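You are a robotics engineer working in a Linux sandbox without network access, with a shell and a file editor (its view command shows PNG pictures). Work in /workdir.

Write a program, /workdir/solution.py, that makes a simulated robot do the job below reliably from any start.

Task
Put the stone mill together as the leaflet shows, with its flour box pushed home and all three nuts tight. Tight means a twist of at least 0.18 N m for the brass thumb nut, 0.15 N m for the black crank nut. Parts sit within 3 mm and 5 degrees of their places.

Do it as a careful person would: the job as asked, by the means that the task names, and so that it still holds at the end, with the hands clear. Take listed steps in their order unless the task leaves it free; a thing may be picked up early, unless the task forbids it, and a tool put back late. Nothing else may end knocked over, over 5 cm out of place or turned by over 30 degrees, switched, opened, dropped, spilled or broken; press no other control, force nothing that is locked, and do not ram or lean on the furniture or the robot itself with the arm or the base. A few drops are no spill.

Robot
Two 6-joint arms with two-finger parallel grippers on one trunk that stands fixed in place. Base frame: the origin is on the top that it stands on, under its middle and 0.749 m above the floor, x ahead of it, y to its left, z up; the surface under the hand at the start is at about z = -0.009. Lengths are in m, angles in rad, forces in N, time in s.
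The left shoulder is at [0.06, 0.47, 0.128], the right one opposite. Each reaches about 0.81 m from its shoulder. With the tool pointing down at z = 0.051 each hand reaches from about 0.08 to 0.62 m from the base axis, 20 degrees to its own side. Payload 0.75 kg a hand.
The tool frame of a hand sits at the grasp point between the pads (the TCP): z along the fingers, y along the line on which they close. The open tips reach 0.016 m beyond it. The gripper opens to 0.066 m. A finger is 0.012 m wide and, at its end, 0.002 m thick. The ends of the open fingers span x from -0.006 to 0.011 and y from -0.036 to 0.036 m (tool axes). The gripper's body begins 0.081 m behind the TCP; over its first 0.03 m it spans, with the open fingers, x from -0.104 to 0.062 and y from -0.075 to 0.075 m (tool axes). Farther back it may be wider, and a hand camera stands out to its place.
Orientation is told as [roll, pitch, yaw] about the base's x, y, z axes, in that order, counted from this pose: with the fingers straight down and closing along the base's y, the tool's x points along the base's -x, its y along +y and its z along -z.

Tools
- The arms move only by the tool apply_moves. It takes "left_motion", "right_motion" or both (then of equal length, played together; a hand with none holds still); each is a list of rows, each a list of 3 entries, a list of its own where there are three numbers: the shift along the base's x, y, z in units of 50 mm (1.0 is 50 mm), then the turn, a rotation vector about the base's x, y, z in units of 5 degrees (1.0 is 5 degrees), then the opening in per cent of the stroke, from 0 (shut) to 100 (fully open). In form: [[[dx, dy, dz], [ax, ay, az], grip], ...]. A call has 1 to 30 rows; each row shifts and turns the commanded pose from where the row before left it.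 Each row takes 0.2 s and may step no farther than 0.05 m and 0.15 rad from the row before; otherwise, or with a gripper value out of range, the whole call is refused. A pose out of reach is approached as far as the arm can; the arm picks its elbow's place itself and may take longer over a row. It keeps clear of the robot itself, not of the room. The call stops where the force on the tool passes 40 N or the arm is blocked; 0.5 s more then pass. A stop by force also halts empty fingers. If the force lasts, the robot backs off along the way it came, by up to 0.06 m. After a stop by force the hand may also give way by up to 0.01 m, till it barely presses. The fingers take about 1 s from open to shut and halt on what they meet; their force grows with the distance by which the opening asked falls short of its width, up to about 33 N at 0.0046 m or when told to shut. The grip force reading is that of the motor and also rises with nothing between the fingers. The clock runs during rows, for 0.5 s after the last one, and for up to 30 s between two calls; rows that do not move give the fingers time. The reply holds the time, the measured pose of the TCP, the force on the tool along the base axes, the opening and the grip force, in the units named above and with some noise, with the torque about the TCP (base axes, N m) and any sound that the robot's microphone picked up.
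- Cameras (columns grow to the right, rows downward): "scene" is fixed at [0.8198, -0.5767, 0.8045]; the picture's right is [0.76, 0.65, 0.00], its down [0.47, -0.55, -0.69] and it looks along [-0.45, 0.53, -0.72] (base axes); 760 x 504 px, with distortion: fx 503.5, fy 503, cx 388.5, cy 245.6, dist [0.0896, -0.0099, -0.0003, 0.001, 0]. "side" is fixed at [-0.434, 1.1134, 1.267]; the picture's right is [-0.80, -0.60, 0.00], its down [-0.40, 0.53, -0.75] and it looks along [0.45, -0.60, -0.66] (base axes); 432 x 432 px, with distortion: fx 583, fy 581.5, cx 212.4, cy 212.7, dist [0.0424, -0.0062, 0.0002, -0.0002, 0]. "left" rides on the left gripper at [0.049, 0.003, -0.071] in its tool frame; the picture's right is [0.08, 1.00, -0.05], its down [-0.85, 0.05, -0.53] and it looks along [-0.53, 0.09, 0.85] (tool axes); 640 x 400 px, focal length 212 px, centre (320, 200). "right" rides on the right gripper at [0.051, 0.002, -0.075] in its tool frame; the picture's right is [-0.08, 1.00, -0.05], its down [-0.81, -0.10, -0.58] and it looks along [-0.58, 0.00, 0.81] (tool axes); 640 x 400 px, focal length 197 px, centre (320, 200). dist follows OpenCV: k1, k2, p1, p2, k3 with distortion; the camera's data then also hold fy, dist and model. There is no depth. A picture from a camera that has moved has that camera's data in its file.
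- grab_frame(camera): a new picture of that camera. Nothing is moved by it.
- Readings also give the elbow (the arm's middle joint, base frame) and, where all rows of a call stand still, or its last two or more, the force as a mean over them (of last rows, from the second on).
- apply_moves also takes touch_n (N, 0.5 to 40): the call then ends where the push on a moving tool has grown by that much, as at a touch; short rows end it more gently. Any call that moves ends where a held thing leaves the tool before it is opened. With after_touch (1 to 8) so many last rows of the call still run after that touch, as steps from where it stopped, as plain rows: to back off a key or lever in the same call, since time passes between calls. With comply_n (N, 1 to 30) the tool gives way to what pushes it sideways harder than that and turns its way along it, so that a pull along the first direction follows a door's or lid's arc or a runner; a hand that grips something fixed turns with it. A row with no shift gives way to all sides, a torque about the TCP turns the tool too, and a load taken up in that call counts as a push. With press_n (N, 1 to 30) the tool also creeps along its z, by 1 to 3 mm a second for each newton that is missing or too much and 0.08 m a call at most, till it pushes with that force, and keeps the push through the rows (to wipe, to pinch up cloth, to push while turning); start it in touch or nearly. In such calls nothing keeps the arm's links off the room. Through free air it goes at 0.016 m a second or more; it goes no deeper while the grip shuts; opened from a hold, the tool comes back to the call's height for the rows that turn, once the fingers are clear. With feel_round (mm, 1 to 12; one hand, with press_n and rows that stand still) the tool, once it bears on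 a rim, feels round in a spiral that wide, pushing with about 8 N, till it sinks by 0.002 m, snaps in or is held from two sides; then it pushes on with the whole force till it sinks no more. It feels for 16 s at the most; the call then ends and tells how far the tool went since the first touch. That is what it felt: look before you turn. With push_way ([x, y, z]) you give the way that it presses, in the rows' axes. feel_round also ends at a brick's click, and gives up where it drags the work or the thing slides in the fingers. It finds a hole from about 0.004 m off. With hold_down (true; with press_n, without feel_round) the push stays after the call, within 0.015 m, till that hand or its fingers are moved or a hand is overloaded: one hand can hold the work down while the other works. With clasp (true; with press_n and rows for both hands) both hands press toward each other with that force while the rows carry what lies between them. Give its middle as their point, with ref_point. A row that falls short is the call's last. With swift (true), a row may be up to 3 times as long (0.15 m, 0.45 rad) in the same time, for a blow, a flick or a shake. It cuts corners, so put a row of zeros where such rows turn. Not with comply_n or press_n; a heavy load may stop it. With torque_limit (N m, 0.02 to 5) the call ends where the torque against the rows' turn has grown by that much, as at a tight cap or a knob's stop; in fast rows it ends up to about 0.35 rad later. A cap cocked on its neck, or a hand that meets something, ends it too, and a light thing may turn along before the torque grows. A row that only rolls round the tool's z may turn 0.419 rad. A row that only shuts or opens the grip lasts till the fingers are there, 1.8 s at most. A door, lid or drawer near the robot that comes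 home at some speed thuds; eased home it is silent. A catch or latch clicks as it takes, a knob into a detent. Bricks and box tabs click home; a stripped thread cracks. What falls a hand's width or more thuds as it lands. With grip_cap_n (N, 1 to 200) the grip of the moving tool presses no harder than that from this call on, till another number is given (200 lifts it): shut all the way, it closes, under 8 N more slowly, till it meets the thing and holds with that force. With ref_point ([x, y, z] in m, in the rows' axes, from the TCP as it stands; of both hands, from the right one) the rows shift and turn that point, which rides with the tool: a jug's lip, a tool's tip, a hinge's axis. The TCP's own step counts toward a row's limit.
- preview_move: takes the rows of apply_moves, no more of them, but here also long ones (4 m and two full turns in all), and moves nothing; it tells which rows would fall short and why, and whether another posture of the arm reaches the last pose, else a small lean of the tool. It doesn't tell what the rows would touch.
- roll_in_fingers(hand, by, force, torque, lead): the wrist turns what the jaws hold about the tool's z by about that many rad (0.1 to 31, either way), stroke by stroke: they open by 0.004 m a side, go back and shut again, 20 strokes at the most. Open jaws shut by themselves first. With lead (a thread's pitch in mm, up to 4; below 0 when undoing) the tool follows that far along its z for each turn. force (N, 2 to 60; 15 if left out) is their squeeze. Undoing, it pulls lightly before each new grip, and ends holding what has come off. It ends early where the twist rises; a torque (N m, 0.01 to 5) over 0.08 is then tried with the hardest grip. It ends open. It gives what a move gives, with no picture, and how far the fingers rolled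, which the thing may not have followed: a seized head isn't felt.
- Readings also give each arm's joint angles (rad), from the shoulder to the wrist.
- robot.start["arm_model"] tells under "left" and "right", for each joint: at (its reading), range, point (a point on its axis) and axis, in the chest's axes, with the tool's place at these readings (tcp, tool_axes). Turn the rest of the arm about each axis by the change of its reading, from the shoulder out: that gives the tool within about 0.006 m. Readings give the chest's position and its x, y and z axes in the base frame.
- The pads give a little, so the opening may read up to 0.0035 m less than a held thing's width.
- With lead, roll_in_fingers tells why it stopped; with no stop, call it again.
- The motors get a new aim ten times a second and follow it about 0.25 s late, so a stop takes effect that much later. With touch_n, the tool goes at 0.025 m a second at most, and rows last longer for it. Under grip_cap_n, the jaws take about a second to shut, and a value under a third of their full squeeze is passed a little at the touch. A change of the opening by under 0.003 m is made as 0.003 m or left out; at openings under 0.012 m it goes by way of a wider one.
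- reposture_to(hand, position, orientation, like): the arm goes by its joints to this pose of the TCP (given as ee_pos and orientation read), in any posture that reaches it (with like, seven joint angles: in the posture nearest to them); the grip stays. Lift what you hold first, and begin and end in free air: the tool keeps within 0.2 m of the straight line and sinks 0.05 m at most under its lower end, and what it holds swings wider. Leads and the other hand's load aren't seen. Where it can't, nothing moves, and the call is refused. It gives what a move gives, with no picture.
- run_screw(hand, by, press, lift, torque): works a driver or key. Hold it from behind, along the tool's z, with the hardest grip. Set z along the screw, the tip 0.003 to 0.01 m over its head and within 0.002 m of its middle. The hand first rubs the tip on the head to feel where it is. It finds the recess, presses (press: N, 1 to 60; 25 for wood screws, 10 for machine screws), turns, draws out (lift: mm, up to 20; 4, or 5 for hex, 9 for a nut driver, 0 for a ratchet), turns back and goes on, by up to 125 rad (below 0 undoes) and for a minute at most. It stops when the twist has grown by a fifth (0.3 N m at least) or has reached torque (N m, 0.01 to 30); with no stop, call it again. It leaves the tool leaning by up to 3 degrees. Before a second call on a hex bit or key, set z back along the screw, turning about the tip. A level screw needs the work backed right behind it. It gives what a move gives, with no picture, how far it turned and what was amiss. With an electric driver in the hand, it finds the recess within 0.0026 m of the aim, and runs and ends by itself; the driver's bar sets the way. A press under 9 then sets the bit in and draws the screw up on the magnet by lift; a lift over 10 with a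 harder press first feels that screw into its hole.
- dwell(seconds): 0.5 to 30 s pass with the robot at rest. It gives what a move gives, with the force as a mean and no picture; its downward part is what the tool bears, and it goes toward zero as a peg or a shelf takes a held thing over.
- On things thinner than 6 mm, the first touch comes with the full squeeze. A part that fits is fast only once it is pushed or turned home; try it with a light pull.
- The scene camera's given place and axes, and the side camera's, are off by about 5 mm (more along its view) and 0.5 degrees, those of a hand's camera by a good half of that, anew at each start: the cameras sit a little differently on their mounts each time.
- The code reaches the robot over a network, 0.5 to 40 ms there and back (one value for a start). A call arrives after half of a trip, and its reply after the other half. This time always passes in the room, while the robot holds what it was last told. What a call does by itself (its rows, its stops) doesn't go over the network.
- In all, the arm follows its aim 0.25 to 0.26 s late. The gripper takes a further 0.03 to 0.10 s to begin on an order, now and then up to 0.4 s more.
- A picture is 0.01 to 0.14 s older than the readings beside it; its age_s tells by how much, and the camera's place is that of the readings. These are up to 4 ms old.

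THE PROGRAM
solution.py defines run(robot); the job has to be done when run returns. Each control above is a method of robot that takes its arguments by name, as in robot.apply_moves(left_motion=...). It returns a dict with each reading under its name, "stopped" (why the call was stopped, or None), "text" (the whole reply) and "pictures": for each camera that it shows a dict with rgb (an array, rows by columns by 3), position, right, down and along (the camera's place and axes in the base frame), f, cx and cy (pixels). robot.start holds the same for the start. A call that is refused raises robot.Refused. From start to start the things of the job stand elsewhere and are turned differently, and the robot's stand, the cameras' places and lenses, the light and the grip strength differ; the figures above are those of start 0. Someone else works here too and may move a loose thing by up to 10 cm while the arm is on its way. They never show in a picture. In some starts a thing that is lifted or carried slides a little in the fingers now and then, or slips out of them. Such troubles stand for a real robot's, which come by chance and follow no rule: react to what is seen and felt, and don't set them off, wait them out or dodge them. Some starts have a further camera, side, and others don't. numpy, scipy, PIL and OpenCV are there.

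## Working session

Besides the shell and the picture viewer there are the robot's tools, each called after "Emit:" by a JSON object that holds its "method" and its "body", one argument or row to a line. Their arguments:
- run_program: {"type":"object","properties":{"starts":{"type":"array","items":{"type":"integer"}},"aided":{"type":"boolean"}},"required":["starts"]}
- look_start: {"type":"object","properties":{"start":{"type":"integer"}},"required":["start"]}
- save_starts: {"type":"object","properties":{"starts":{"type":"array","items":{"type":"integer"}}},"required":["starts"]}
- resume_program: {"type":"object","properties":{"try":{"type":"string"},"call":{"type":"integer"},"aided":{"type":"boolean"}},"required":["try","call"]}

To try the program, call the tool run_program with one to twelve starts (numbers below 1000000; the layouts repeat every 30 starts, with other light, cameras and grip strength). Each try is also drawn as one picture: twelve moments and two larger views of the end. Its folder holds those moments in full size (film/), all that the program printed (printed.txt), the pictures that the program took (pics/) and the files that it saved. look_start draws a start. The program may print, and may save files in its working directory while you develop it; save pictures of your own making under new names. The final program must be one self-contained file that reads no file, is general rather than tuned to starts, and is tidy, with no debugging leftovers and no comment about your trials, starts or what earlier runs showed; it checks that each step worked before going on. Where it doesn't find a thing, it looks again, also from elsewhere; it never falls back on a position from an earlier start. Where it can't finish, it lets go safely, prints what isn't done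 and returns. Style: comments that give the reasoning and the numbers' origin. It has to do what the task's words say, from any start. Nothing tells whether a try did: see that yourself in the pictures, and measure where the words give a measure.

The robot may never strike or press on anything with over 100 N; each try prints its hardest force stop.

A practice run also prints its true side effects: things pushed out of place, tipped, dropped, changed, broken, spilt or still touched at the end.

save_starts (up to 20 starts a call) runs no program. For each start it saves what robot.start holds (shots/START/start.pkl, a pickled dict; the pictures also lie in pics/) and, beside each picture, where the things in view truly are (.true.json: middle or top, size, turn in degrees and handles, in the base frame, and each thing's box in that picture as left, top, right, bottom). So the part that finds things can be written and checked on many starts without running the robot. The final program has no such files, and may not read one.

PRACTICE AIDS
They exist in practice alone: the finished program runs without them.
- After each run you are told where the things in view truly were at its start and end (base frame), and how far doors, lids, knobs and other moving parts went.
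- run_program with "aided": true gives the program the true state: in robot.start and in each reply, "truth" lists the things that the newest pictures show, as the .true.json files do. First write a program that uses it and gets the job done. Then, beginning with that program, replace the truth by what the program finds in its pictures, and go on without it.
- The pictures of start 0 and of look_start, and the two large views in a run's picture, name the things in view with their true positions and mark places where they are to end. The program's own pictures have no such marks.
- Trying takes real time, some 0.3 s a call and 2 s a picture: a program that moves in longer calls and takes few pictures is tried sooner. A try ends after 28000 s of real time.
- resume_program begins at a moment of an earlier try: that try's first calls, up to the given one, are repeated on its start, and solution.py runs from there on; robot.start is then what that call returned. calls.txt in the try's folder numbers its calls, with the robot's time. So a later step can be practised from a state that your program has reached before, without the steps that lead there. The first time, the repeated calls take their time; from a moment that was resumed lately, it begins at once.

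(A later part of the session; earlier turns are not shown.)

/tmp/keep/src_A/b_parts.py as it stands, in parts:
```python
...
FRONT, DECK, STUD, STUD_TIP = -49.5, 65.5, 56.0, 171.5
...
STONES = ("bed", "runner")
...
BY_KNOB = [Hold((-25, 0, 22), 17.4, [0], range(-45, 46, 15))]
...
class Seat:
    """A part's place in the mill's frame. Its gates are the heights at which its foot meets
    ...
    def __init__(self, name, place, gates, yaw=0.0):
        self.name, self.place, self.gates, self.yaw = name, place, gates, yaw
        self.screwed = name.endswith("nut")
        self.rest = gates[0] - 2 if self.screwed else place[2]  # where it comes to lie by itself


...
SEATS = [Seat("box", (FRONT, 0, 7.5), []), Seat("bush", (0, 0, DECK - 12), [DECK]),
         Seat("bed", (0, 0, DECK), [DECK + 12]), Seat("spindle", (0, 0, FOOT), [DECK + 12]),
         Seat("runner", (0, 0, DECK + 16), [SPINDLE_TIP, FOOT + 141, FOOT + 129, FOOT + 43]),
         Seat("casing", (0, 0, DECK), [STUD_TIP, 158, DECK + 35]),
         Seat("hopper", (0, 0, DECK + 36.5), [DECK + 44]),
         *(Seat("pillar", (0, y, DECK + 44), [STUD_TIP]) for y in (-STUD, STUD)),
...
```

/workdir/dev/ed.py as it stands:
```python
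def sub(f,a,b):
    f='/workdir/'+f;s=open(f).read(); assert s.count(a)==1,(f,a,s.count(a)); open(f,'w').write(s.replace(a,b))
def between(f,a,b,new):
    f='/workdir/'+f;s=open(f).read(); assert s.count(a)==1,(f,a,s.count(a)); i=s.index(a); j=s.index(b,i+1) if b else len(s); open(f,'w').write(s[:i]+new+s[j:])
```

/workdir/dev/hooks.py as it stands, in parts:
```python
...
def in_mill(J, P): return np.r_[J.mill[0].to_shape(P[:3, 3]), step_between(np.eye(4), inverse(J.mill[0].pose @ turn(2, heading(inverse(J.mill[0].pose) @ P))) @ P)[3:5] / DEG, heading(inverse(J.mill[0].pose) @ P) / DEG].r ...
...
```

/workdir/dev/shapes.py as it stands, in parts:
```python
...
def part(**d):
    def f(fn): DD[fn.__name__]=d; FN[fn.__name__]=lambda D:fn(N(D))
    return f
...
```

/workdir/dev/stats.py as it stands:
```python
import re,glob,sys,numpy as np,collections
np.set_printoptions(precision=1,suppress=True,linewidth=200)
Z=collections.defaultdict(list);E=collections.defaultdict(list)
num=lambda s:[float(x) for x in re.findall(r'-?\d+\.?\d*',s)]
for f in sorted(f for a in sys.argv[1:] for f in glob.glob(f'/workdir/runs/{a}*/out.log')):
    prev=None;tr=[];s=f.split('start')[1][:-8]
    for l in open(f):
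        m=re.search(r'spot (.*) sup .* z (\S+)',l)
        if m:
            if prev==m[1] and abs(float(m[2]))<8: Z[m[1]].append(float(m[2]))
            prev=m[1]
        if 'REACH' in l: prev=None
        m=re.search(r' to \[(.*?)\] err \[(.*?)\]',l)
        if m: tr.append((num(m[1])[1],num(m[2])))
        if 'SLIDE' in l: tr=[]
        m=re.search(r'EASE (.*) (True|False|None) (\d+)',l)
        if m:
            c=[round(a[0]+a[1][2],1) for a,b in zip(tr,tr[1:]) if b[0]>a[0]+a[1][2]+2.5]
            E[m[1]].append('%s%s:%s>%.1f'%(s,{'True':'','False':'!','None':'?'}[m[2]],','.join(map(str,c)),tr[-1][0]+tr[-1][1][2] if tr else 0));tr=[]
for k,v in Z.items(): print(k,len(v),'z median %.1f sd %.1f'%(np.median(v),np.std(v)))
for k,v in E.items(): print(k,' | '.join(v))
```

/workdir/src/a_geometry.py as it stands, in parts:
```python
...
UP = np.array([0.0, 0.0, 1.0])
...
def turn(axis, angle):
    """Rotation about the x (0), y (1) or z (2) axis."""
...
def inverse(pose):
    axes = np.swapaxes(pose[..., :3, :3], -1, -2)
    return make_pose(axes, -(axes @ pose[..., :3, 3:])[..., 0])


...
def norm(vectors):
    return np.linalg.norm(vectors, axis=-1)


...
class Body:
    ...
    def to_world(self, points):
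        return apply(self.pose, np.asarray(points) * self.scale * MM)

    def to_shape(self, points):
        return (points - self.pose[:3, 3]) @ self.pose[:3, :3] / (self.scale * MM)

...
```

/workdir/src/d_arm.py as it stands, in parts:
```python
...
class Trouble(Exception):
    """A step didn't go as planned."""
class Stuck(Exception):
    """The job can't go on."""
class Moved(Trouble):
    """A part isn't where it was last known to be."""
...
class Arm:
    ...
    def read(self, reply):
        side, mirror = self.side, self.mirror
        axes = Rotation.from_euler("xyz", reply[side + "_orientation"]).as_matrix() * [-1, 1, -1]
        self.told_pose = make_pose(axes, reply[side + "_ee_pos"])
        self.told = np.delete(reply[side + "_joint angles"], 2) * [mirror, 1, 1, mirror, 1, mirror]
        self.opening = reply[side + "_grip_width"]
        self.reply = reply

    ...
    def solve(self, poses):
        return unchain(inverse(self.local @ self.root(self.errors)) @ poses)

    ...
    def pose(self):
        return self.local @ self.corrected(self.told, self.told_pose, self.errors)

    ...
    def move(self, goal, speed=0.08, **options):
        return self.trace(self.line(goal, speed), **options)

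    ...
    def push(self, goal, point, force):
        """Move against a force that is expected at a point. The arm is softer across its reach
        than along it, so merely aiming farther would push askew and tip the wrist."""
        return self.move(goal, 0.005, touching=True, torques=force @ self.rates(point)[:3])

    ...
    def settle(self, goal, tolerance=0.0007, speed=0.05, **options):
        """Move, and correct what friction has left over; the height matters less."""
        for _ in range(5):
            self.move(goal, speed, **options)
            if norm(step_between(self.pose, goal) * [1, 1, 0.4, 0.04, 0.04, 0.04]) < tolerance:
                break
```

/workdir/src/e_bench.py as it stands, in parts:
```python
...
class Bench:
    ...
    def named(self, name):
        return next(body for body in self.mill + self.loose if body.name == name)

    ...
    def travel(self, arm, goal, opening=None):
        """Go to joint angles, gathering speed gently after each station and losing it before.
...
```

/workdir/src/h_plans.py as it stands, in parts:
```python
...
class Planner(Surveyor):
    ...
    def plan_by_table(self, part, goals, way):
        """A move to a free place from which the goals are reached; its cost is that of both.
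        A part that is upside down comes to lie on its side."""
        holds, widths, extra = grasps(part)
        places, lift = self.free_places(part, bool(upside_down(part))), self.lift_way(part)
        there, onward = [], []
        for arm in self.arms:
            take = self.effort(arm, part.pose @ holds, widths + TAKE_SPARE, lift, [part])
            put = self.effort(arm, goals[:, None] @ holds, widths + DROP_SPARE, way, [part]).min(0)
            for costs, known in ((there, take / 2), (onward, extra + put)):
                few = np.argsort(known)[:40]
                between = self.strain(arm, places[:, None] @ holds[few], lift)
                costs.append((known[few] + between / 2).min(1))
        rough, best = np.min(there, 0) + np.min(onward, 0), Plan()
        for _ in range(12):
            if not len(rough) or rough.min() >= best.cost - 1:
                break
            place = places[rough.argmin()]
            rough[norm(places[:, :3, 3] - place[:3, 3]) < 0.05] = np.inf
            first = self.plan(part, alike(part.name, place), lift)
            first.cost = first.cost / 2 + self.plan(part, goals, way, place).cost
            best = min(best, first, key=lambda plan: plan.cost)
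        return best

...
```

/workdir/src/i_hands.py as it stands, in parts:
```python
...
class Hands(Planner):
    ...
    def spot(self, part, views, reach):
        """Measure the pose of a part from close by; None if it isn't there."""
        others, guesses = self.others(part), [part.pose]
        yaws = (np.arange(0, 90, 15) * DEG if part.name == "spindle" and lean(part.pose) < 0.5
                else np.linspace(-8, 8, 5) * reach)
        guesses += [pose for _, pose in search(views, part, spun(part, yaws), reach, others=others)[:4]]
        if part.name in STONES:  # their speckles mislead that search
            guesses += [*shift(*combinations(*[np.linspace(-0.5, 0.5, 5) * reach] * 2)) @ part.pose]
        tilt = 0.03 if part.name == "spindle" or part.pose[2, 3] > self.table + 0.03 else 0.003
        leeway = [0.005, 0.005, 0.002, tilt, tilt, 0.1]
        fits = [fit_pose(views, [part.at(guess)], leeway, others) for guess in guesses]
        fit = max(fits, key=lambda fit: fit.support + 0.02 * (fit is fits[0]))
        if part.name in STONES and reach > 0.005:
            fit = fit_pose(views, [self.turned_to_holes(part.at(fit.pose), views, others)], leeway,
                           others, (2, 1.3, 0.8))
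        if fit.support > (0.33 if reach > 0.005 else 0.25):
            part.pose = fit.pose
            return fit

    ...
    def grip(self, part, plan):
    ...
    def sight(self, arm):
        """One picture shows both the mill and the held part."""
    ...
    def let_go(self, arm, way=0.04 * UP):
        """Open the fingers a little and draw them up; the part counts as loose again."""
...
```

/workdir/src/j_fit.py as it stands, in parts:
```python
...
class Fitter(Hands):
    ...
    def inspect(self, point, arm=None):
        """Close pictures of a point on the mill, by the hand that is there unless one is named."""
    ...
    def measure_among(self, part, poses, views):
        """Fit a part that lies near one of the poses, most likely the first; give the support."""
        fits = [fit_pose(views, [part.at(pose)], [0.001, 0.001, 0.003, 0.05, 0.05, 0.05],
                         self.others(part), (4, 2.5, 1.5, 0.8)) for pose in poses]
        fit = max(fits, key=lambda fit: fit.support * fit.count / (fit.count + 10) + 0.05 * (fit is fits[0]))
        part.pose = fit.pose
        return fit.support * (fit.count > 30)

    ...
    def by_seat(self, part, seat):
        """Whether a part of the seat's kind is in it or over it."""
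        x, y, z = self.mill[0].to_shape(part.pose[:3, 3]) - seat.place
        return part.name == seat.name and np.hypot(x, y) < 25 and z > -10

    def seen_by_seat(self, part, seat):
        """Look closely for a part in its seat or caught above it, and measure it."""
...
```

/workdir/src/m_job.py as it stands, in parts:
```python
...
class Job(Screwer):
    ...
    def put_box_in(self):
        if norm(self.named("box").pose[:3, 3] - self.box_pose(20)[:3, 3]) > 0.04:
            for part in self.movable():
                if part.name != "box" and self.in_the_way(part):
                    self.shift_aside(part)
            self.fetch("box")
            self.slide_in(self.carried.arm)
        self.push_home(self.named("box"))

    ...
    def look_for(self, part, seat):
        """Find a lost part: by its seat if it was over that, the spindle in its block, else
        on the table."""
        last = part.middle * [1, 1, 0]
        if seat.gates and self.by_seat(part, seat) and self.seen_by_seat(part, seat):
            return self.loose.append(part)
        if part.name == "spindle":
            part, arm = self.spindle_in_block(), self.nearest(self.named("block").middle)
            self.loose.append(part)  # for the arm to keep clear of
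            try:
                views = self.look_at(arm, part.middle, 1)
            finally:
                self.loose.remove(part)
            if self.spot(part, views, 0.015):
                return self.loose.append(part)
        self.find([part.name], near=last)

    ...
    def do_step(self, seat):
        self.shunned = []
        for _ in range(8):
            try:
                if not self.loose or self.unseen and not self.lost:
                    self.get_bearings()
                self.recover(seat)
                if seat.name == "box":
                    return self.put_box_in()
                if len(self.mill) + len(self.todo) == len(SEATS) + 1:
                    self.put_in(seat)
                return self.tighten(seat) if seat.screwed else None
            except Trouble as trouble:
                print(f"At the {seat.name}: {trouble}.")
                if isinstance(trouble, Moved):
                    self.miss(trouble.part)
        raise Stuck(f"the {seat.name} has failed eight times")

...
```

```bash
cd /workdir && awk '/===== bush/{f=1} f{print} /===== bed/{exit}' runs/023_start122/out.log | cut -c1-150 | grep -v "settle" | head -120
```

```text
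[406 766s] ===== bush
[406 766s] REACH bush right cost 4.0 tilt 10 w 19 [298.    51.    -5.07] -> [ 330.44 -116.19   46.59]
[411 780s]   spot bush sup 0.65 n 181 [-0.  -0.1 -1.2 -0.  -0.  -1. ] z -1.2 
[413 782s]   spot bush sup 0.63 n 217 [-0.   0.4  0.7 -0.   0.  -0.3] z -0.4 
[419 786s]   hold sup 0.61 n 189 [0.  0.1 0.3 0.  0.1 0. ] w 17.9
[424 803s]   anchor [-0.2 -0.1  0.5 -0.1 -0.2 -0. ]
[424 803s]   hold sup 0.70 n 187 [-0.  -0.   0.1  0.   0.1 -0. ] w 17.9
[426 804s]   anchor [-0.2 -0.1 -0.6  0.3  0.  -0.1]
[426 804s]   hold sup 0.64 n 184 [ 0.1  0.  -0.4 -0.  -0.1  0.1] w 17.9
[428 808s]     to [-0.  64.4] err [-0.1  0.2 -1.1 -0.1 -0.   0.1] F [2. 3. 6.]
[429 811s]     to [-0.  59.3] err [ 0.1  0.4  3.9 -0.  -0.1  0. ] F [ 6.  7. 18.]
[430 812s]     to [-0.3 67.3] err [ 0.  -1.   0.5  0.1  0.1  0.1] F [-2.  0. -8.]
[431 812s]   anchor [-0.  -0.1 -0.7 -0.1  0.1  0.1]
[431 812s]   hold sup 0.58 n 189 [-0.4 -0.1 -0.1  0.  -1.3 -0. ] w 17.9
[432 815s]     to [-0.3 62.9] err [ 0.4 -0.5  2.2  0.  -0.1  0.1] F [ 9. 11. -2.]
[433 818s]     to [-0.3 60.9] err [ 1.  -1.2  2.8 -0.   0.1  0.1] F [-4. -3.  9.]
[434 821s]     to [-0.3 59.4] err [ 1.2 -0.9  4.2  0.  -0.1 -0. ] F [-3. -4. 12.]
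[435 822s]     to [ 0.  67.7] err [-0.8 -0.3  1.   0.2 -0.  -0. ] F [ -1.   0. -10.]
[436 822s]   anchor [-0.1 -0.1  0.7  0.  -0.  -0. ]
[436 822s]   hold sup 0.59 n 191 [-0.   0.   0.1  0.1 -0.   0. ] w 17.9
[437 825s]     to [ 0.  64.9] err [-0.3  0.1 -0.6 -0.1  0.1  0.1] F [-4. -3.  6.]
[438 828s]     to [ 0.  59.7] err [ 0.6  0.6  4.5  0.1 -0.2 -0.2] F [ 3.  5. 16.]
[439 829s]     to [ 0.4 68.4] err [ 0.2 -1.4 -1.9  0.   0.2  0.3] F [-4. -4. -8.]
[440 829s]   anchor [-0.   0.1 -0.1 -0.  -0.1 -0. ]
[440 829s]   hold sup 0.50 n 194 [ 0.7  0.2 -0.7 -0.4  0.9 -0. ] w 17.9
[441 832s]     to [ 0.4 62.3] err [-0.  -0.6  2.3  0.1 -0.1 -0.1] F [-12. -14.   1.]
[442 835s]     to [ 0.4 59.7] err [ 0.1 -0.4  4.7  0.1 -0.1 -0.1] F [-4. -6. 10.]
[443 836s]     to [-0.8 68.6] err [-0.4 -0.1  1.   0.2  0.  -0. ] F [-0.  0. -9.]
[444 836s]   anchor [ 0.1  0.1  0.2 -0.   0.  -0. ]
[444 836s]   hold sup 0.63 n 191 [-0.4 -0.2  0.3  0.1 -0.9 -0. ] w 17.9
[445 839s]     to [-0.8 64.3] err [ 0.3  0.3  1.3  0.3 -0.1  0.2] F [4. 6. 4.]
[446 842s]     to [-0.8 60.4] err [ 0.7  0.2  4.6  0.3 -0.2  0.1] F [ 2.  3. 15.]
[447 843s]     to [ 0.8 69.1] err [-0.7 -0.2 -1.5 -0.2  0.  -0.1] F [ -9. -10.  -3.]
[448 843s]   anchor [-0.1 -0.1 -0.1  0.   0.   0.1]
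[448 843s]   hold sup 0.57 n 207 [-0.2 -0.1  0.3  0.2 -0.3  0. ] w 17.9
[449 846s]     to [ 0.8 61.7] err [-0.   0.7  3.3  0.2 -0.   0. ] F [ 4.  8. 15.]
[450 849s]     to [ 0.8 59.6] err [ 0.3  0.8  5.3  0.2 -0.1 -0.2] F [ 1.  4. 16.]
[451 850s]     to [-0.2 69.1] err [ 1.6 -0.5 -0.3 -0.2  0.1 -0.2] F [-0. -2. -9.]
[452 850s]   anchor [-0.  -0.3 -0.1  0.  -0.   0. ]
[452 850s]   hold sup 0.54 n 194 [ 0.3  0.1 -0.4  0.2  0.3  0.1] w 17.9
[453 854s]     to [-0.2 63.5] err [ 0.1 -0.5  1.8 -0.1 -0.  -0.1] F [ 1.  2. 10.]
[454 856s]     to [-0.2 59.5] err [ 0.5 -0.5  5.5 -0.1 -0.2  0.1] F [ 1.  1. 16.]
[455 857s]     to [-0.5 69.2] err [-0.6 -0.1  0.6  0.1 -0.   0.1] F [ 2.  4. -8.]
[456 857s]   anchor [ 0.2  0.4  0.1 -0.1  0.1 -0.1]
[456 857s]   hold sup 0.54 n 205 [-0.2  0.1  0.2 -0.2 -0.4 -0.1] w 17.9
[457 860s]     to [-0.5 63.5] err [-0.3  0.7  1.6 -0.1 -0.2  0.1] F [-5. -3.  6.]
[458 864s]     to [-0.5 59.1] err [ 0.3  0.9  5.9  0.  -0.3 -0.1] F [-1.  2. 16.]
[459 864s]     to [ 1.1 69.2] err [-0.2 -1.1 -1.6 -0.1  0.2 -0.1] F [-11. -12.  -3.]
[460 864s]   anchor [-0.1 -0.  -0.   0.  -0.1  0. ]
[460 864s]   hold sup 0.54 n 186 [ 0.4  0.2  0.  -0.4  1.2 -0. ] w 17.9
[461 868s]     to [ 1.1 61.1] err [-0.2  0.   3.1  0.2 -0.1  0.2] F [-14. -16.   3.]
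[462 871s]     to [ 1.1 58. ] err [-0.3  0.   6.1  0.2 -0.1  0.2] F [-2.  0. 16.]
[463 872s]     to [-1.1 68.3] err [-0.   0.6  2.3  0.1 -0.4  0.3] F [ 2. -0. -8.]
[464 872s]   anchor [ 0.1  0.  -0.1 -0.2 -0.  -0.1]
[464 872s]   hold sup 0.59 n 194 [-0.5 -0.3  0.5  0.1 -0.9 -0. ] w 17.9
[465 875s]     to [-1.1 63.3] err [-0.4  1.1  2.5  0.1 -0.2  0.4] F [2. 5. 5.]
[466 878s]     to [-1.1 59.1] err [ 0.1  1.8  5.6  0.3 -0.4  0.3] F [-2.  1. 12.]
[467 879s]     to [ 0.5 68.9] err [-1.8  0.5  0.8  0.1  0.1 -0.1] F [ -2.  -0. -10.]
[468 879s]   anchor [ 0.1  0.1  0.1  0.2 -0.  -0. ]
[468 879s]   hold sup 0.65 n 194 [-0.   0.1 -0.1  0.1  0.   0. ] w 17.9
[468 879s]  EASE bush False 41 [-1.1 -0.5 69.9  0.3 -0.1 59.9] [([1.6, 1.2, 71.5], -82, 1)]
[469 880s] PRINT At the bush: the bush doesn't go on.
[473 888s]   hold sup 0.61 n 207 [-0.4 -0.2  0.5  0.1 -0.6  0. ] w 17.9
[477 894s] REACH bush right cost 3.2 tilt 0 w 19 [ 120.   -315.     -5.07] -> [ 330.44 -116.19   46.59]
[482 900s]   spot bush sup 0.58 n 174 [ 1.2  0.5 -1.4 -0.  -0.   0.8] z -1.4 
[484 901s]   spot bush sup 0.68 n 192 [ 0.1  0.4 -0.3  0.   0.  -0.5] z -1.8 
[490 906s]   hold sup 0.67 n 158 [-0.2 -0.1 -0.3  0.2 -0.2  0. ] w 17.9
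[494 912s]   anchor [ 0.1 -0.4 -0.1  0.1 -0.  -0. ]
[494 912s]   hold sup 0.68 n 160 [ 0.3  0.1 -0.2 -0.1  0.6  0. ] w 17.9
[496 913s]   anchor [-0.2 -0.   0.3  0.1 -0.  -0. ]
[496 913s]   hold sup 0.67 n 159 [ 0.   0.1 -0.1 -0.2 -0.1  0. ] w 17.9
[498 917s]     to [-0.  64.7] err [-1.  -0.6 -0.4 -0.1  0.  -0.1] F [2. 3. 6.]
[499 920s]     to [-0.  60.3] err [-0.5  0.   0.8  0.1 -0.2  0. ] F [1. 1. 5.]
[500 923s]     to [-0.  57.2] err [-0.3  0.2  1.   0.1 -0.2  0. ] F [-4. -5.  2.]
[501 926s]     to [-0.  54.2] err [ 0.1  0.4  0.4  0.4 -0.1 -0.2] F [2. 4. 6.]
[502 929s]     to [ 0.  50.7] err [ 0.2  0.3  2.8  0.3 -0.1 -0.1] F [ 3.  5. 14.]
[503 929s]   anchor [-0.3 -0.1 -0.1  0.1 -0.   0. ]
[503 929s]   hold sup 0.65 n 131 [ 0.3  0.1 -0.4 -0.1  0.2 -0.1] w 17.9
[503 929s]  EASE bush True 6 [  -0.    -0.    53.8    0.     0.2 -135. ] [([2.7, 1.2, 56.0], 82, 0)]
[506 932s]   anchor [ 0.2  0.2 -0.3 -0.1  0.  -0. ]
[506 932s]  SEEN bush 1 0.57 [  -0.3    0.    51.7    1.5   -1.2 -135. ] [([2.7, 2.2, 55.0], 81, 0)]
[506 932s] STATE before bed cpu 185 ['466164']
[506 932s] ===== bed
```

```bash
cd /workdir && python dev/stats.py 023 2>&1 | cut -c1-260 | head -50
```

```text
thumb nut 16 z median -0.2 sd 1.1
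box 45 z median 5.0 sd 3.4
bush 18 z median -1.5 sd 2.3
bed 11 z median 0.1 sd 0.6
spindle 9 z median 3.3 sd 0.8
runner 11 z median -0.2 sd 0.5
casing 8 z median -0.2 sd 0.7
hopper 8 z median -0.1 sd 0.7
pillar 14 z median -2.7 sd 1.8
bridge 11 z median -1.4 sd 1.0
crank 5 z median 0.4 sd 0.5
crank nut 5 z median -0.3 sd 0.5
bush 120:62.5>53.8 | 122!:63.2,63.6,64.2,64.4,65.0,64.9,65.0,65.0,64.1,64.7>69.7 | 122:>53.5 | 123!:60.3,59.8,59.6,68.2,62.3,65.3,69.0,58.9,65.1,59.4>62.9 | 123:>51.8 | 124:>54.7 | 128!:64.7,62.5,63.3,62.9,65.8,64.8,64.9,64.9,64.6,64.9>68.3 | 128!:60.9,61.8,60
bed 120:>66.3 | 122:>66.0 | 123!:68.1,69.5,69.4,69.5,69.3,69.7,69.4,69.4,69.1,69.5>71.6 | 124:>65.9 | 132:>65.8 | 137!:70.6,70.0,70.3,70.5,70.4,70.4,70.2,69.5,69.1,69.2>70.8 | 140:68.2>66.9 | 146:>65.9
spindle 120:>55.7 | 122:>56.9 | 123:>55.9 | 124:>57.0 | 132:>57.2 | 137:89.8,81.7,81.5,79.7,78.9,72.7>55.1 | 140:>56.8 | 146:76.0,76.1>55.9
runner 122!:88.8,88.3,88.8,88.6,88.5,87.7,88.5,87.8,87.7,87.4>92.6 | 123:86.9,85.7,86.0,86.4,86.6,85.2>83.4 | 124:185.7>82.9 | 132:>83.2 | 137:88.3>81.9 | 140!:86.9,87.3,87.5,87.2,87.6,86.7,87.5,86.7,88.8,87.1>90.6
casing 122:170.2>64.6 | 123:>65.2 | 124:156.8>65.9 | 132:>65.8 | 137:154.6,155.0>65.1 | 140:>64.1
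hopper 122:>103.4 | 123:>102.8 | 124:>103.4 | 132:>102.8 | 137:>103.3 | 140:>102.9
pillar 122:>109.0 | 122:>108.4 | 123:>107.4 | 123:>108.8 | 124:>109.3 | 124:>107.7 | 132:>108.9 | 132:>107.2 | 137:166.8,166.4,159.0>108.1 | 137:167.1,167.3,106.9>106.8 | 140:>108.5 | 140:168.0>109.7
bridge 122:>153.2 | 123:>152.7 | 124:169.6,168.7,168.7,168.9>153.1 | 132:198.5,205.7,203.4,202.7,197.1>152.8 | 137:>153.9 | 140:>153.2
thumb nut 122:>171.5 | 122?:172.0,172.2,172.7,172.4,172.5,172.4,172.6,172.4>174.9 | 123:>170.6 | 123!:173.3,172.8,172.8,173.1,172.9,173.2,173.1,173.0,173.0,173.0>173.7 | 124:>171.0 | 124:>170.4 | 132:>171.4 | 132:>171.9 | 137!:171.9,172.1,172.1,172.2,172.4,172
crank 123:>184.8 | 124:>184.7 | 132:>185.0 | 140:>186.0
crank nut 123:>202.1 | 124:>203.1 | 132:205.5>205.0 | 140:>203.4
```

```bash
cd /workdir && grep -l "feel_round" -r runs/*/calls.txt dev/*.py 2>/dev/null | head; grep -l "press_n" -r runs/*/calls.txt | head; head -c 600 runs/023_start122/calls.txt; echo; awk '/===== bush/{f=1} f{print} /===== bed/{exit}' runs/023_start123/out.log | cut -c1-150 | grep -v "settle\|anchor" | head -70
```

```text
1 3.0 s apply_moves
2 3.7 s reposture_to
3 3.8 s grab_frame
4 6.1 s apply_moves
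5 6.9 s reposture_to
6 6.9 s grab_frame
7 10.5 s apply_moves
8 11.2 s reposture_to
9 11.2 s grab_frame
10 14.0 s apply_moves
11 14.7 s reposture_to
12 14.8 s grab_frame
13 17.1 s apply_moves
14 17.9 s reposture_to
15 17.9 s grab_frame
16 21.5 s apply_moves
17 22.2 s reposture_to
18 22.2 s grab_frame
19 22.2 s grab_frame
20 22.3 s grab_frame
21 39.5 s apply_moves
22 40.2 s reposture_to
23 41.2 s apply_moves
24 41.2 s grab_frame
25 48.4 s apply_moves
26 51.1 s apply_moves
27 51.8 s reposture_to
28 51.8 s grab_frame
2
[330 637s] ===== bush
[330 637s] REACH bush left cost 5.2 tilt 30 w 19 [490.    26.    -6.47] -> [ 155.   -140.     -6.47]
[335 648s]   spot bush sup 0.81 n 173 [ 0.8  0.7 -3.   0.   0.   0. ] z -3.0 
[337 650s]   spot bush sup 0.77 n 209 [-0.3  0.  -1.5  0.   0.   0.2] z -4.5 
[343 655s]   hold sup 0.70 n 218 [ 0.2  0.6 -0.4 -0.6 -0.1 -0.3] w 17.5
[346 662s]   hold sup 0.71 n 215 [-0.6  0.1  0.6 -0.4 -0.2 -0.2] w 17.5
[350 668s] REACH bush right cost 3.5 tilt 10 w 19 [ 155.   -140.     -6.47] -> [391.01 -37.96  44.19]
[359 688s]   spot bush sup 0.58 n 173 [-1.2 -0.4 -1.4  0.  -0.  -0.9] z -1.4 
[361 689s]   spot bush sup 0.58 n 205 [-0.3 -0.  -0.4  0.  -0.   0.7] z -1.8 
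[368 695s]   hold sup 0.56 n 182 [ 0.2  0.2 -0.2 -0.1  0.1  0. ] w 17.9
[373 708s]   hold sup 0.58 n 186 [ 0.4 -0.1 -0.4  0.2  1.   0. ] w 17.9
[375 709s]   hold sup 0.55 n 186 [-0.  -0.  -0.   0.2 -0.1  0. ] w 17.9
[377 714s]     to [ 0.  66.4] err [-1.8 -0.9 -1.9 -0.3  0.1  0.2] F [15. 19.  0.]
[378 716s]     to [ 0.  60.4] err [ 0.  -0.4  0.7  0.4 -0.  -0.3] F [3. 5. 6.]
[379 719s]     to [ 0.  57.1] err [ 0.6  0.1  3.2  0.1 -0.2 -0. ] F [ -9. -11.   2.]
[380 720s]     to [-0.3 64.4] err [ 0.9  0.2  0.6 -0.  -0.2  0. ] F [-3. -4. -7.]
[381 720s]   hold sup 0.48 n 181 [ 0.4 -0.1 -0.6  0.2  0.3  0. ] w 17.9
[382 723s]     to [-0.3 60.9] err [ 0.3 -0.9  0.4  0.  -0.2  0.2] F [-11. -13.  -1.]
[383 726s]     to [-0.3 57. ] err [ 0.3 -0.5  2.9  0.1 -0.1  0.1] F [-3. -4.  8.]
[384 729s]     to [-0.3 55.7] err [ 0.6 -0.5  4.1  0.2 -0.5  0.3] F [11. 13. 16.]
[385 730s]     to [ 0.  64.1] err [ 0.4  1.2  0.3  0.  -0.1 -0.2] F [-12. -15.  -3.]
[386 730s]   hold sup 0.49 n 174 [ 0.4 -0.1 -0.4  0.3  0.4  0. ] w 17.9
[387 733s]     to [ 0.  60.2] err [-0.3 -0.3 -0.2 -0.1 -0.2  0. ] F [-2. -2.  3.]
[388 736s]     to [ 0.  55.4] err [-0.3 -0.1  4.2  0.1 -0.4  0.4] F [ 2.  3. 11.]
[389 737s]     to [ 0.5 63.8] err [ 0.   0.8  3.9  0.3 -0.2  0.1] F [-14. -16.  -2.]
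[390 737s]   hold sup 0.49 n 182 [ 0.1  0.  -0.3 -0.   0.3 -0. ] w 17.9
[391 740s]     to [ 0.5 63.4] err [ 3.3  1.3  4.8  0.5 -0.8  0.1] F [-3. -2.  3.]
[392 741s]     to [-0.8 72.5] err [ 1.2  0.1  1.2 -0.1 -0.3  0. ] F [ 5.  6. -6.]
[393 741s]   hold sup 0.53 n 182 [-0.3  0.1  0.4 -0.2 -0.2 -0. ] w 17.9
[394 744s]     to [-0.8 67.9] err [-1.9 -1.9 -1.5 -0.4  0.3  0.2] F [-3. -3. -3.]
[395 747s]     to [-0.8 61.1] err [ 0.5 -0.4  0.8  0.3 -0.3 -0.2] F [4. 4. 5.]
[396 750s]     to [-0.8 56.8] err [ 0.9  0.   5.5  0.3 -0.3  0.2] F [-11. -13.   2.]
[397 751s]     to [ 0.8 66.6] err [-0.8 -0.1 -0.9 -0.  -0.2  0.1] F [-10. -12.  -5.]
[398 751s]   hold sup 0.51 n 180 [ 1.1 -0.1 -0.5  0.3  2.1  0.1] w 17.9
[399 754s]     to [ 0.8 61.1] err [ 0.7  0.5  3.9  0.4 -0.3  0.2] F [-14. -18.  -4.]
[400 757s]     to [ 0.8 59.7] err [ 2.3  1.   5.6  0.5 -0.7  0.1] F [-1. -3.  7.]
[401 758s]     to [-0.2 69.6] err [ 0.4 -0.   0.5  0.1 -0.3 -0. ] F [-11. -15.  -4.]
[402 758s]   hold sup 0.54 n 179 [ 0.3 -0.1 -0.   0.1  1.   0. ] w 17.9
[403 761s]     to [-0.2 64.3] err [ 3.1  2.4  4.7  0.6 -0.6  0. ] F [-14. -17.  -3.]
[404 762s]     to [-0.6 73.2] err [-1.4 -1.6 -3.4 -0.3  0.1  0.2] F [16. 20. -2.]
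[405 762s]   hold sup 0.53 n 180 [-1.   0.3  0.3 -0.7 -1.9 -0. ] w 17.9
[406 765s]     to [-0.6 63.4] err [-0.5 -0.7  1.4 -0.  -0.   0.1] F [ 8. 12. -1.]
[407 768s]     to [-0.6 58.8] err [ 0.4  0.6  2.7  0.5 -0.3 -0. ] F [0. 0. 4.]
[408 771s]     to [-0.6 55.6] err [ 0.5  0.8  3.6  0.5 -0.5  0. ] F [-2. -2.  5.]
[409 774s]     to [-0.6 53.3] err [ 1.2  1.2  5.6  0.5 -0.5  0. ] F [-16. -21.  -0.]
[410 775s]     to [ 1.2 63.2] err [-0.4 -0.3  1.9 -0.  -0.2  0.1] F [-13. -15.  -4.]
[411 775s]   hold sup 0.50 n 180 [ 0.5 -0.3 -0.2  0.6  1.   0. ] w 17.9
[412 778s]     to [ 1.2 58.7] err [ 2.6  3.2  6.4  0.9 -0.7 -0. ] F [-2. -2.  4.]
[413 779s]     to [-1.1 69.5] err [ 1.  -0.7 -1.8 -0.2 -0.1 -0.1] F [ 3.  1. -8.]
[414 779s]   hold sup 0.53 n 180 [-0.7  0.3  0.1 -0.4 -1.5 -0.1] w 17.9
[415 782s]     to [-1.1 61. ] err [ 0.7 -1.   0.2  0.1 -0.1 -0.3] F [16. 19. -0.]
[416 785s]     to [-1.1 54.5] err [ 0.8 -1.1  4.8  0.1 -0.4 -0. ] F [ 1. -0. 12.]
[417 788s]     to [-1.1 52.8] err [ 1.3 -0.5  6.6  0.4 -0.6 -0.1] F [10. 11. 18.]
[418 789s]     to [ 0.5 63.8] err [-0.8  0.6 -0.9  0.1 -0.1 -0. ] F [-11. -12.  -4.]
[419 789s]   hold sup 0.46 n 172 [ 0.4  0.1 -0.2 -0.3  0.9 -0. ] w 17.9
[419 789s]  EASE bush False 43 [-0.1  0.  62.9  0.5 -1.  45. ] [([-3.2, 0.2, 64.9], 116, 1)]
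[420 790s] PRINT At the bush: the bush doesn't go on.
[424 799s]   hold sup 0.64 n 188 [-1.  -0.1  0.4  0.  -2.5  0. ] w 17.9
[428 805s] REACH bush right cost 4.0 tilt 0 w 19 [ 120.   -245.     -6.47] -> [391.01 -37.96  44.19]
[433 810s]   spot bush sup 0.63 n 184 [-1.2 -1.8 -1.6 -0.  -0.   0.5] z -1.6 
[435 812s]   spot bush sup 0.61 n 196 [ 0.1  0.2  0.5 -0.   0.  -0.5] z -1.1 
[441 817s]   hold sup 0.59 n 158 [-0.2  0.  -0.3  0.2 -0.5 -0. ] w 17.9
[445 826s]   hold sup 0.55 n 146 [-0.3  0.1  2.8 -0.5  5.3  0. ] w 17.9
[447 827s]   hold sup 0.52 n 145 [-0.  -0.   0.5 -0.1  0.7  0. ] w 17.9
[449 831s]     to [ 0.  65.9] err [-1.8 -1.8 -1.3 -0.3  0.2  0.2] F [-3. -3.  4.]
[450 834s]     to [ 0.  60.6] err [-1.1  0.8  0.1 -0.   0.2 -0.1] F [-14. -16.  -2.]
[451 837s]     to [ 0.  56.7] err [-1.6  1.1 -2.4  0.1 -0.1  0.3] F [5. 9. 5.]
[452 840s]     to [-0.  50.5] err [-1.1  1.5  1.3  0.2 -0.1  0.3] F [-1. -0.  6.]
[453 840s]   hold sup 0.53 n 135 [ 1.4  0.2 -3.6  0.2 -3.7  0.1] w 17.9
[453 840s]  EASE bush True 5 [  -0.2    0.2   55.5   -2.4    3.1 -104.8] [([-2.2, -0.9, 56.5], -35, 6)]
```

```bash
cd /workdir && for r in 120 122 123 128 129 132 140 144 146; do echo "== $r"; grep -E "SLIDE|REACH box" runs/023_start$r/out.log | sed -E 's/\[[0-9]+ ([0-9]+)s\]/\1/; s/ +/ /g; s/\[[-0-9. ]+\] -> .*//' | cut -c1-70 | awk '{printf "%s | ", $0}' | cut -c1-900; echo; done
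```

```text
== 120
497 REACH box left cost 4.2 tilt -40 w 4  | 541 REACH box left cost 2.0 tilt -10 w 13  | 577 SLIDE True [-87.6 0.4 8.8 -0.1 -0.1 -0.2] | 580 REACH box left cost 2.3 tilt 18 w 18  | 597 SLIDE False [-87.7 -1.7 5.6 0.2 1. -0.7] | 615 REACH box left cost 2.3 tilt 10 w 18  | 633 SLIDE False [-87.2 -1. 5.8 0.3 1.1 -0.1] | 652 REACH box left cost 2.4 tilt 10 w 18  | 670 SLIDE False [-87.4 -1.1 5.1 0.6 1.4 -0.3] | 691 REACH box left cost 2.4 tilt 10 w 18  | 709 SLIDE False [-87.3 -1.5 4.1 0.6 1.7 -0.6] | 

== 122
443 REACH box left cost 3.1 tilt -20 w 12  | 474 REACH box left cost 3.1 tilt -20 w 12  | 512 SLIDE False [-141.7 -2.4 10. -0.2 0.2 -0.4] | 520 SLIDE False [-127.4 -1.8 9.3 0.4 1.2 -0.1] | 532 SLIDE False [-130.3 -2.5 9.6 0.4 1.5 -0.8] | 543 SLIDE False [-132.3 0. 8.8 0.1 0.5 -0.6] | 565 REACH box left cost 2.8 tilt -20 w 12  | 604 SLIDE False [-95.9 -0.3 8.4 0.5 0.4 -0.5] | 638 SLIDE False [-101.7 -0.5 8.6 0.5 0.9 -0.8] | 668 SLIDE False [-106.6 -1.1 9. 0.5 1.3 -1.2] | 688 SLIDE False [-117.2 1.6 10.6 0.6 0.6 -0.9] | 730 REACH box right cost 2.0 tilt 10 w 17  | 746 REACH box right cost 2.0 tilt -10 w 12  | 

== 123
447 REACH box left cost 2.9 tilt -10 w 12  | 485 SLIDE True [-88.3 0.6 9.9 -0.2 -0.1 -0.3] | 488 REACH box right cost 2.5 tilt 20 w 16  | 516 SLIDE False [-86.7 2.2 4.4 -0. 1. 0. ] | 531 REACH box right cost 2.5 tilt 20 w 16  | 547 SLIDE False [-84.2 2.3 3.7 -0.2 1. 0.1] | 562 REACH box right cost 2.5 tilt 20 w 16  | 578 SLIDE False [-83.5 2.7 5.3 -0.3 1.4 0.2] | 592 REACH box right cost 2.5 tilt 20 w 16  | 610 SLIDE False [-81.4 2.6 4. -0.4 1.1 0.2] | 

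== 128
890 REACH box left cost 3.6 tilt 30 w 12  | 931 REACH box left cost 3.6 tilt 30 w 12  | 971 SLIDE True [-87.9 0.6 8. 0.1 0.4 0.2] | 973 REACH box left cost 2.6 tilt 18 w 16  | 995 SLIDE False [-88.7 -1.1 4.3 0.3 0.7 -0.6] | 1010 REACH box left cost 2.6 tilt 18 w 16  | 1029 SLIDE False [-87.8 -2.6 4.3 0.1 0.7 -0.5] | 1045 REACH box left cost 2.6 tilt 18 w 16  | 1064 SLIDE False [-86.6 -1.7 4.7 0.1 0.8 -0.7] | 1078 REACH box left cost 2.6 tilt 18 w 16  | 1100 SLIDE False [-85. -1.8 5.2 0.4 0.9 -0.6] | 

== 129
393 REACH box right cost 4.2 tilt -30 w 11  | 435 SLIDE False [-142.2 0.6 8.6 -0.4 0.3 0.4] | 442 SLIDE False [-140.3 -0.4 8.3 -0.3 0.2 0.4] | 446 SLIDE False [-141.1 1.4 9.3 -0.1 0.3 0.1] | 451 SLIDE False [-141.1 1.8 8.8 0.1 0.2 0.3] | 466 REACH box right cost 3.3 tilt -30 w 11  | 495 REACH box right cost 3.5 tilt -30 w 11  | 526 REACH box right cost 3.3 tilt -30 w 11  | 568 SLIDE False [-123.9 1.6 10.2 -0.3 0.9 0.4] | 576 SLIDE False [-139.5 0.1 9.2 -0.3 0.2 0.3] | 585 SLIDE False [-134.4 0.3 8. -0.1 0.4 0.4] | 590 SLIDE False [-139.6 0.6 8. -0.1 0.1 0.2] | 605 REACH box right cost 3.3 tilt -30 w 11  | 642 REACH box right cost 3.3 tilt -30 w 11  | 677 SLIDE False [-141.8 0.1 7.8 -0.4 0.4 0.1] | 684 SLIDE False [-146.6 2.8 8.1 -0. 0.8 0.2] | 690 SLIDE False [-142.4 1.7 8.3 -0.1 0.1 0.6] | 696 SLIDE False [-141. 0.4 9.8 -0.4 0.3 0.1] | 710 REACH box right cost 3.3 tilt -30 w 11  | 738 S

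== 132
385 REACH box right cost 3.4 tilt -30 w 12  | 416 SLIDE False [-141.9 -1.2 8.2 -0.3 0.7 0. ] | 425 SLIDE False [-113.4 -0.5 8.6 -0.2 0.5 0.2] | 432 SLIDE False [-143.2 1.9 10.2 0.3 0.1 0.7] | 436 SLIDE False [-140.4 1.7 7.2 0. 0.3 0.3] | 450 REACH box right cost 3.2 tilt -30 w 12  | 484 SLIDE True [-87.5 -0.4 6.7 -0.1 0.1 -0.1] | 486 REACH box left cost 1.9 tilt 10 w 17  | 514 SLIDE False [-86.4 -0.7 4.3 0.2 1.2 -0.1] | 530 REACH box left cost 1.9 tilt 10 w 17  | 547 SLIDE False [-81.8 -0.3 5.8 0.2 1.1 -0.5] | 563 REACH box left cost 1.9 tilt 10 w 17  | 583 SLIDE False [-79.6 -0. 5.7 0.2 0.9 -0.3] | 601 REACH box left cost 1.9 tilt 10 w 17  | 619 SLIDE False [-74.6 -1. 4.9 0.4 0.8 -0.2] | 

== 140
391 REACH box right cost 3.4 tilt 30 w 12  | 432 SLIDE False [-141.1 -1.3 7.6 0.1 0.2 -0.6] | 440 SLIDE False [-95.9 -0.8 8.6 0.2 0.6 -0.6] | 447 SLIDE False [-140.5 -1.8 8.8 -0.1 0.2 -0.5] | 451 SLIDE False [-141.3 -1.3 9.2 0. 0.2 -0.5] | 465 REACH box right cost 2.9 tilt -20 w 12  | 502 SLIDE False [-140.3 -1. 8.8 -0.1 0.3 -0.1] | 509 SLIDE False [-140.6 -0. 8.2 -0.2 0.4 -0.3] | 515 SLIDE False [-136.7 -0.8 7.9 0.1 0.6 -0.2] | 521 SLIDE False [-139.8 -0.6 7.4 0.1 0.1 -0.2] | 536 REACH box right cost 2.9 tilt -20 w 12  | 565 SLIDE False [-130.7 0.3 7.9 0.1 0. -0.3] | 573 SLIDE False [-129.6 -3.3 8.2 0.2 1.5 -0.4] | 582 SLIDE False [-139. -2.4 6.6 -0. 0.5 -0.8] | 590 SLIDE False [-109.2 -2.8 7.5 0.5 1.5 -0.6] | 635 REACH box left cost 2.3 tilt 0 w 12  | 652 REACH box left cost 2.5 tilt 10 w 16  | 668 SLIDE False [-95.3 -0.1 10.3 0.5 1.5 0.4] | 682 REACH box left cost 2.5 tilt 10 w 16  | 

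== 144
470 REACH box left cost 2.9 tilt -20 w 12  | 513 SLIDE False [-104.4 0.2 9.3 0.3 1.2 -0.2] | 540 SLIDE False [-110.6 -0.3 9.3 0.9 1.7 -1.3] | 568 SLIDE False [-116.8 1.6 7.6 0.6 0.4 -0.7] | 591 SLIDE False [-120.5 2.2 8.7 0.8 0.5 -1. ] | 

== 146
406 REACH box left cost 2.0 tilt -10 w 13  | 441 SLIDE True [-87.9 0.3 11. -0.1 -0. -0.1] | 443 REACH box left cost 2.1 tilt 10 w 18  | 460 SLIDE False [-88.1 -2.1 5.9 -0. 1.5 0.2] | 475 REACH box left cost 2.1 tilt 10 w 18  | 492 SLIDE False [-86.6 -1.7 4.8 0.4 1.3 0.1] | 507 REACH box left cost 2.1 tilt 10 w 18  | 525 SLIDE False [-84.1 -1.6 4.6 0.5 1.3 0.2] | 541 REACH box left cost 2.1 tilt 10 w 18  | 557 SLIDE False [-75.3 -0.9 6.5 0.3 1. 0.1] | 
```

```bash
cd /workdir && cat > src/k_box.py <<'EOF'


# ======================================================================================
# The flour box
# ======================================================================================

BOX_LENGTH = 92  # mm, behind its front; it has about 2 mm of play sideways and in height
BOX_OUT = 38     # mm; this far out, the finger behind its front is still clear of the base
BOX_FORCE = 30   # N; a drawer is said to take up to 25


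class Drawer(Fitter):
    def box_pose(self, out, lift=0.0, aside=0.0):
        return self.in_mill((FRONT - out, aside, SEATS[0].rest + lift))

    def box_out(self, pose):
        return FRONT - self.mill[0].to_shape(pose[:3, 3])[0]

    def entered(self, box):
        """Whether the box's far end is in the base's opening."""
        x, y, z = self.mill[0].to_shape(box.to_world([BOX_LENGTH, 0, 0]))
        return FRONT - 2 < x < FRONT + BOX_LENGTH + 9 and abs(y) < 9 and z < 20

    def slide(self, arm, end, most, aside=0.0):
        """Push the held box in till it stands out by so much; False if it won't go. The force
        grows till the box gives, and is taken off again: the arm would spring 2 mm a newton."""
        def tool(out):
            return self.box_pose(out, 0.8, aside) @ inverse(arm.held.pose)

        out, force, gone = self.box_out(arm.pose @ arm.held.pose), 0.0, 0.0
        while out > end and force <= most:
            arm.push(tool(max(out - 3 - np.clip(gone, 0, 7), end - 2)),
                     arm.held.to_world([BOX_LENGTH, 0, 19]), force * self.mill[0].pose[:3, 0])
            gone = out - (out := self.box_out(arm.pose @ arm.held.pose))
            if gone > 2 and out < 4:  # as good as home; a last firm push will do
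                most = min(most, force + 6)
            force = max(force + (3 if gone < 1.5 else -2 if gone > 9 else 0), 0)
        arm.move(tool(out), touching=True)
        return out <= end

    def slide_in(self, arm):
        """Bring the held box to the opening and slide it in as far as this hold allows. Where it
        catches on the opening's edge, it backs off and comes again a little aside."""
        def tool(out, lift, aside=0.0):
            return self.box_pose(BOX_LENGTH + out, lift, aside) @ inverse(arm.held.pose)

        self.travel(arm, arm.solve(tool(18, 30)))
        self.sight(arm)
        arm.move(tool(14, 6), 0.04)
        for count, aside in enumerate((0, 1.2, -1.2, 0, 2.4, -2.4, 0)):
            self.sight(arm)
            arm.settle(tool(5, 1.5, aside), 0.001, 0.02)
            if self.slide(arm, BOX_LENGTH - 5, min(6 + 6 * count, BOX_FORCE), aside):
                self.slide(arm, BOX_OUT + 8, BOX_FORCE, aside / 2)
                return self.let_go(arm)
            arm.move(tool(8, 1.5), 0.02, touching=True)
        arm.move(tool(18, 6), 0.02, touching=True)
        raise Trouble("the box doesn't go in")

    def seen_in_base(self, box):
        """Look closely for the box anywhere along its way, and measure it. Far out, its front
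        sinks to the table."""
        outs = np.arange(0, BOX_LENGTH + 6, 3)
        sunk = np.clip((outs - 30) / 4, 0, SEATS[0].rest)
        poses = [self.box_pose(out, -low) @ turn(1, -low / max(out, 1))
                 for out, low in zip(outs, sunk) if abs(out - self.box_out(box.pose)) < 20]
        return self.measure_among(box, poses, self.inspect(box.to_world([-10, 0, 25]))) > 0.4

    def push_home(self, box):
        """Push it in by its knob till it is seen to be home."""
        for _ in range(4):
            plan = self.plan(box, self.box_pose(0)[None], 0.02 * UP, holds=BY_KNOB)
            if plan.arm is None:
                break
            arm = plan.arm
            self.grip(box, plan)
            self.sight(arm)
            self.slide(arm, -3, BOX_FORCE)
            self.shunned.append((arm, arm.joints))
            box = self.let_go(arm, 0.04 * UP - 0.02 * self.mill[0].pose[:3, 0])
            box.pose = self.box_pose(max(self.box_out(box.pose), 0))
            if not self.seen_in_base(box):
                raise Moved(box)
            if self.box_out(box.pose) < 1.5:
                self.loose.remove(box)
                self.mill.append(box)
                return
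        raise Stuck("the box doesn't go home")
EOF
python - <<'EOF'
exec(open('/workdir/dev/ed.py').read())
sub('src/m_job.py','''        if norm(self.named("box").pose[:3, 3] - self.box_pose(20)[:3, 3]) > 0.04:
''','''        if not self.entered(self.named("box")):
''')
sub('src/m_job.py','''        if seat.gates and self.by_seat(part, seat) and self.seen_by_seat(part, seat):
            return self.loose.append(part)
''','''        if (self.entered(part) and self.seen_in_base(part) if part.name == "box"
                else self.by_seat(part, seat) and self.seen_by_seat(part, seat)):
            return self.loose.append(part)
''')
sub('src/m_job.py','for _ in range(8):','for _ in range(12):')
sub('src/m_job.py','failed eight times','failed twelve times')
sub('src/b_parts.py','gates[0] - 2 if self.screwed','gates[0] if self.screwed')
sub('src/b_parts.py','Seat("bed", (0, 0, DECK), [DECK + 12])','Seat("bed", (0, 0, DECK), [DECK + 12, DECK + 7])')
sub('src/i_hands.py','if fit.support > (0.33 if reach > 0.005 else 0.25):','if fit.support > (0.25 if reach < 0.005 else 0.33 if part.name in STONES else 0.4):')
EOF
grep -h "spot " runs/023_*/out.log | awk '{n=$4; i=5; if($5=="nut"){n=n"N";i=6}; if($i=="sup") print n, $(i+1)}' | sort -k1,1 -k2n | awk '{c[$1]++; if(c[$1]<=9) s[$1]=s[$1]" "$2} END{for(k in c) print k, c[k], s[k]}'; sed -n '/^\[79[0-9] /,/^\[803 /p' runs/023_start128/out.log | cut -c1-150 | tail -8
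```

```text
runner 44  0.57 0.58 0.59 0.59 0.60 0.60 0.61 0.62 0.62
spindle 23  0.60 0.60 0.62 0.62 0.62 0.62 0.62 0.63 0.63
crankN 10  0.45 0.56 0.59 0.63 0.64 0.67 0.67 0.71 0.72
pillar 30  0.47 0.47 0.56 0.59 0.61 0.61 0.63 0.64 0.64
bed 36  0.56 0.58 0.58 0.58 0.59 0.59 0.59 0.59 0.60
hopper 16  0.63 0.66 0.67 0.70 0.72 0.73 0.74 0.75 0.75
bush 55  0.36 0.53 0.56 0.57 0.58 0.58 0.58 0.58 0.58
box 104  0.33 0.37 0.48 0.49 0.50 0.50 0.55 0.58 0.59
crank 16  0.55 0.57 0.61 0.69 0.73 0.73 0.73 0.74 0.74
bridge 22  0.54 0.55 0.56 0.59 0.62 0.63 0.64 0.64 0.66
thumbN 32  0.62 0.62 0.63 0.65 0.65 0.66 0.67 0.68 0.68
casing 16  0.65 0.67 0.68 0.70 0.72 0.72 0.72 0.72 0.72
[794 1410s]   settle 1 [ 0.6  0.1  0.3  0.3 -0.   0. ]
[795 1410s]   spot bush sup 0.60 n 234 [ 0.1  0.3 -0.3  0.   0.   0.2] z -1.8 
[796 1411s]   settle 1 [-0.4  0.2  0.6 -0.1 -0.1 -0.1]
[797 1412s]   settle 1 [-0.7 -0.4 -0.8  0.1  0.1 -0.3]
[798 1413s]   settle 1 [ 0.5 -0.2  0.7  0.  -0.2  0.1]
[801 1416s]   hold sup 0.61 n 226 [ 0.1  0.   0.1 -0.2 -0.  -0. ] w 19.0
[802 1417s]    STOP apply_moves stopped in row 1 (left hand): the held thing left the tool; the commanded pose is now the measured one
[803 1419s] PRINT At the bush: the bush slipped out of the fingers.
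```

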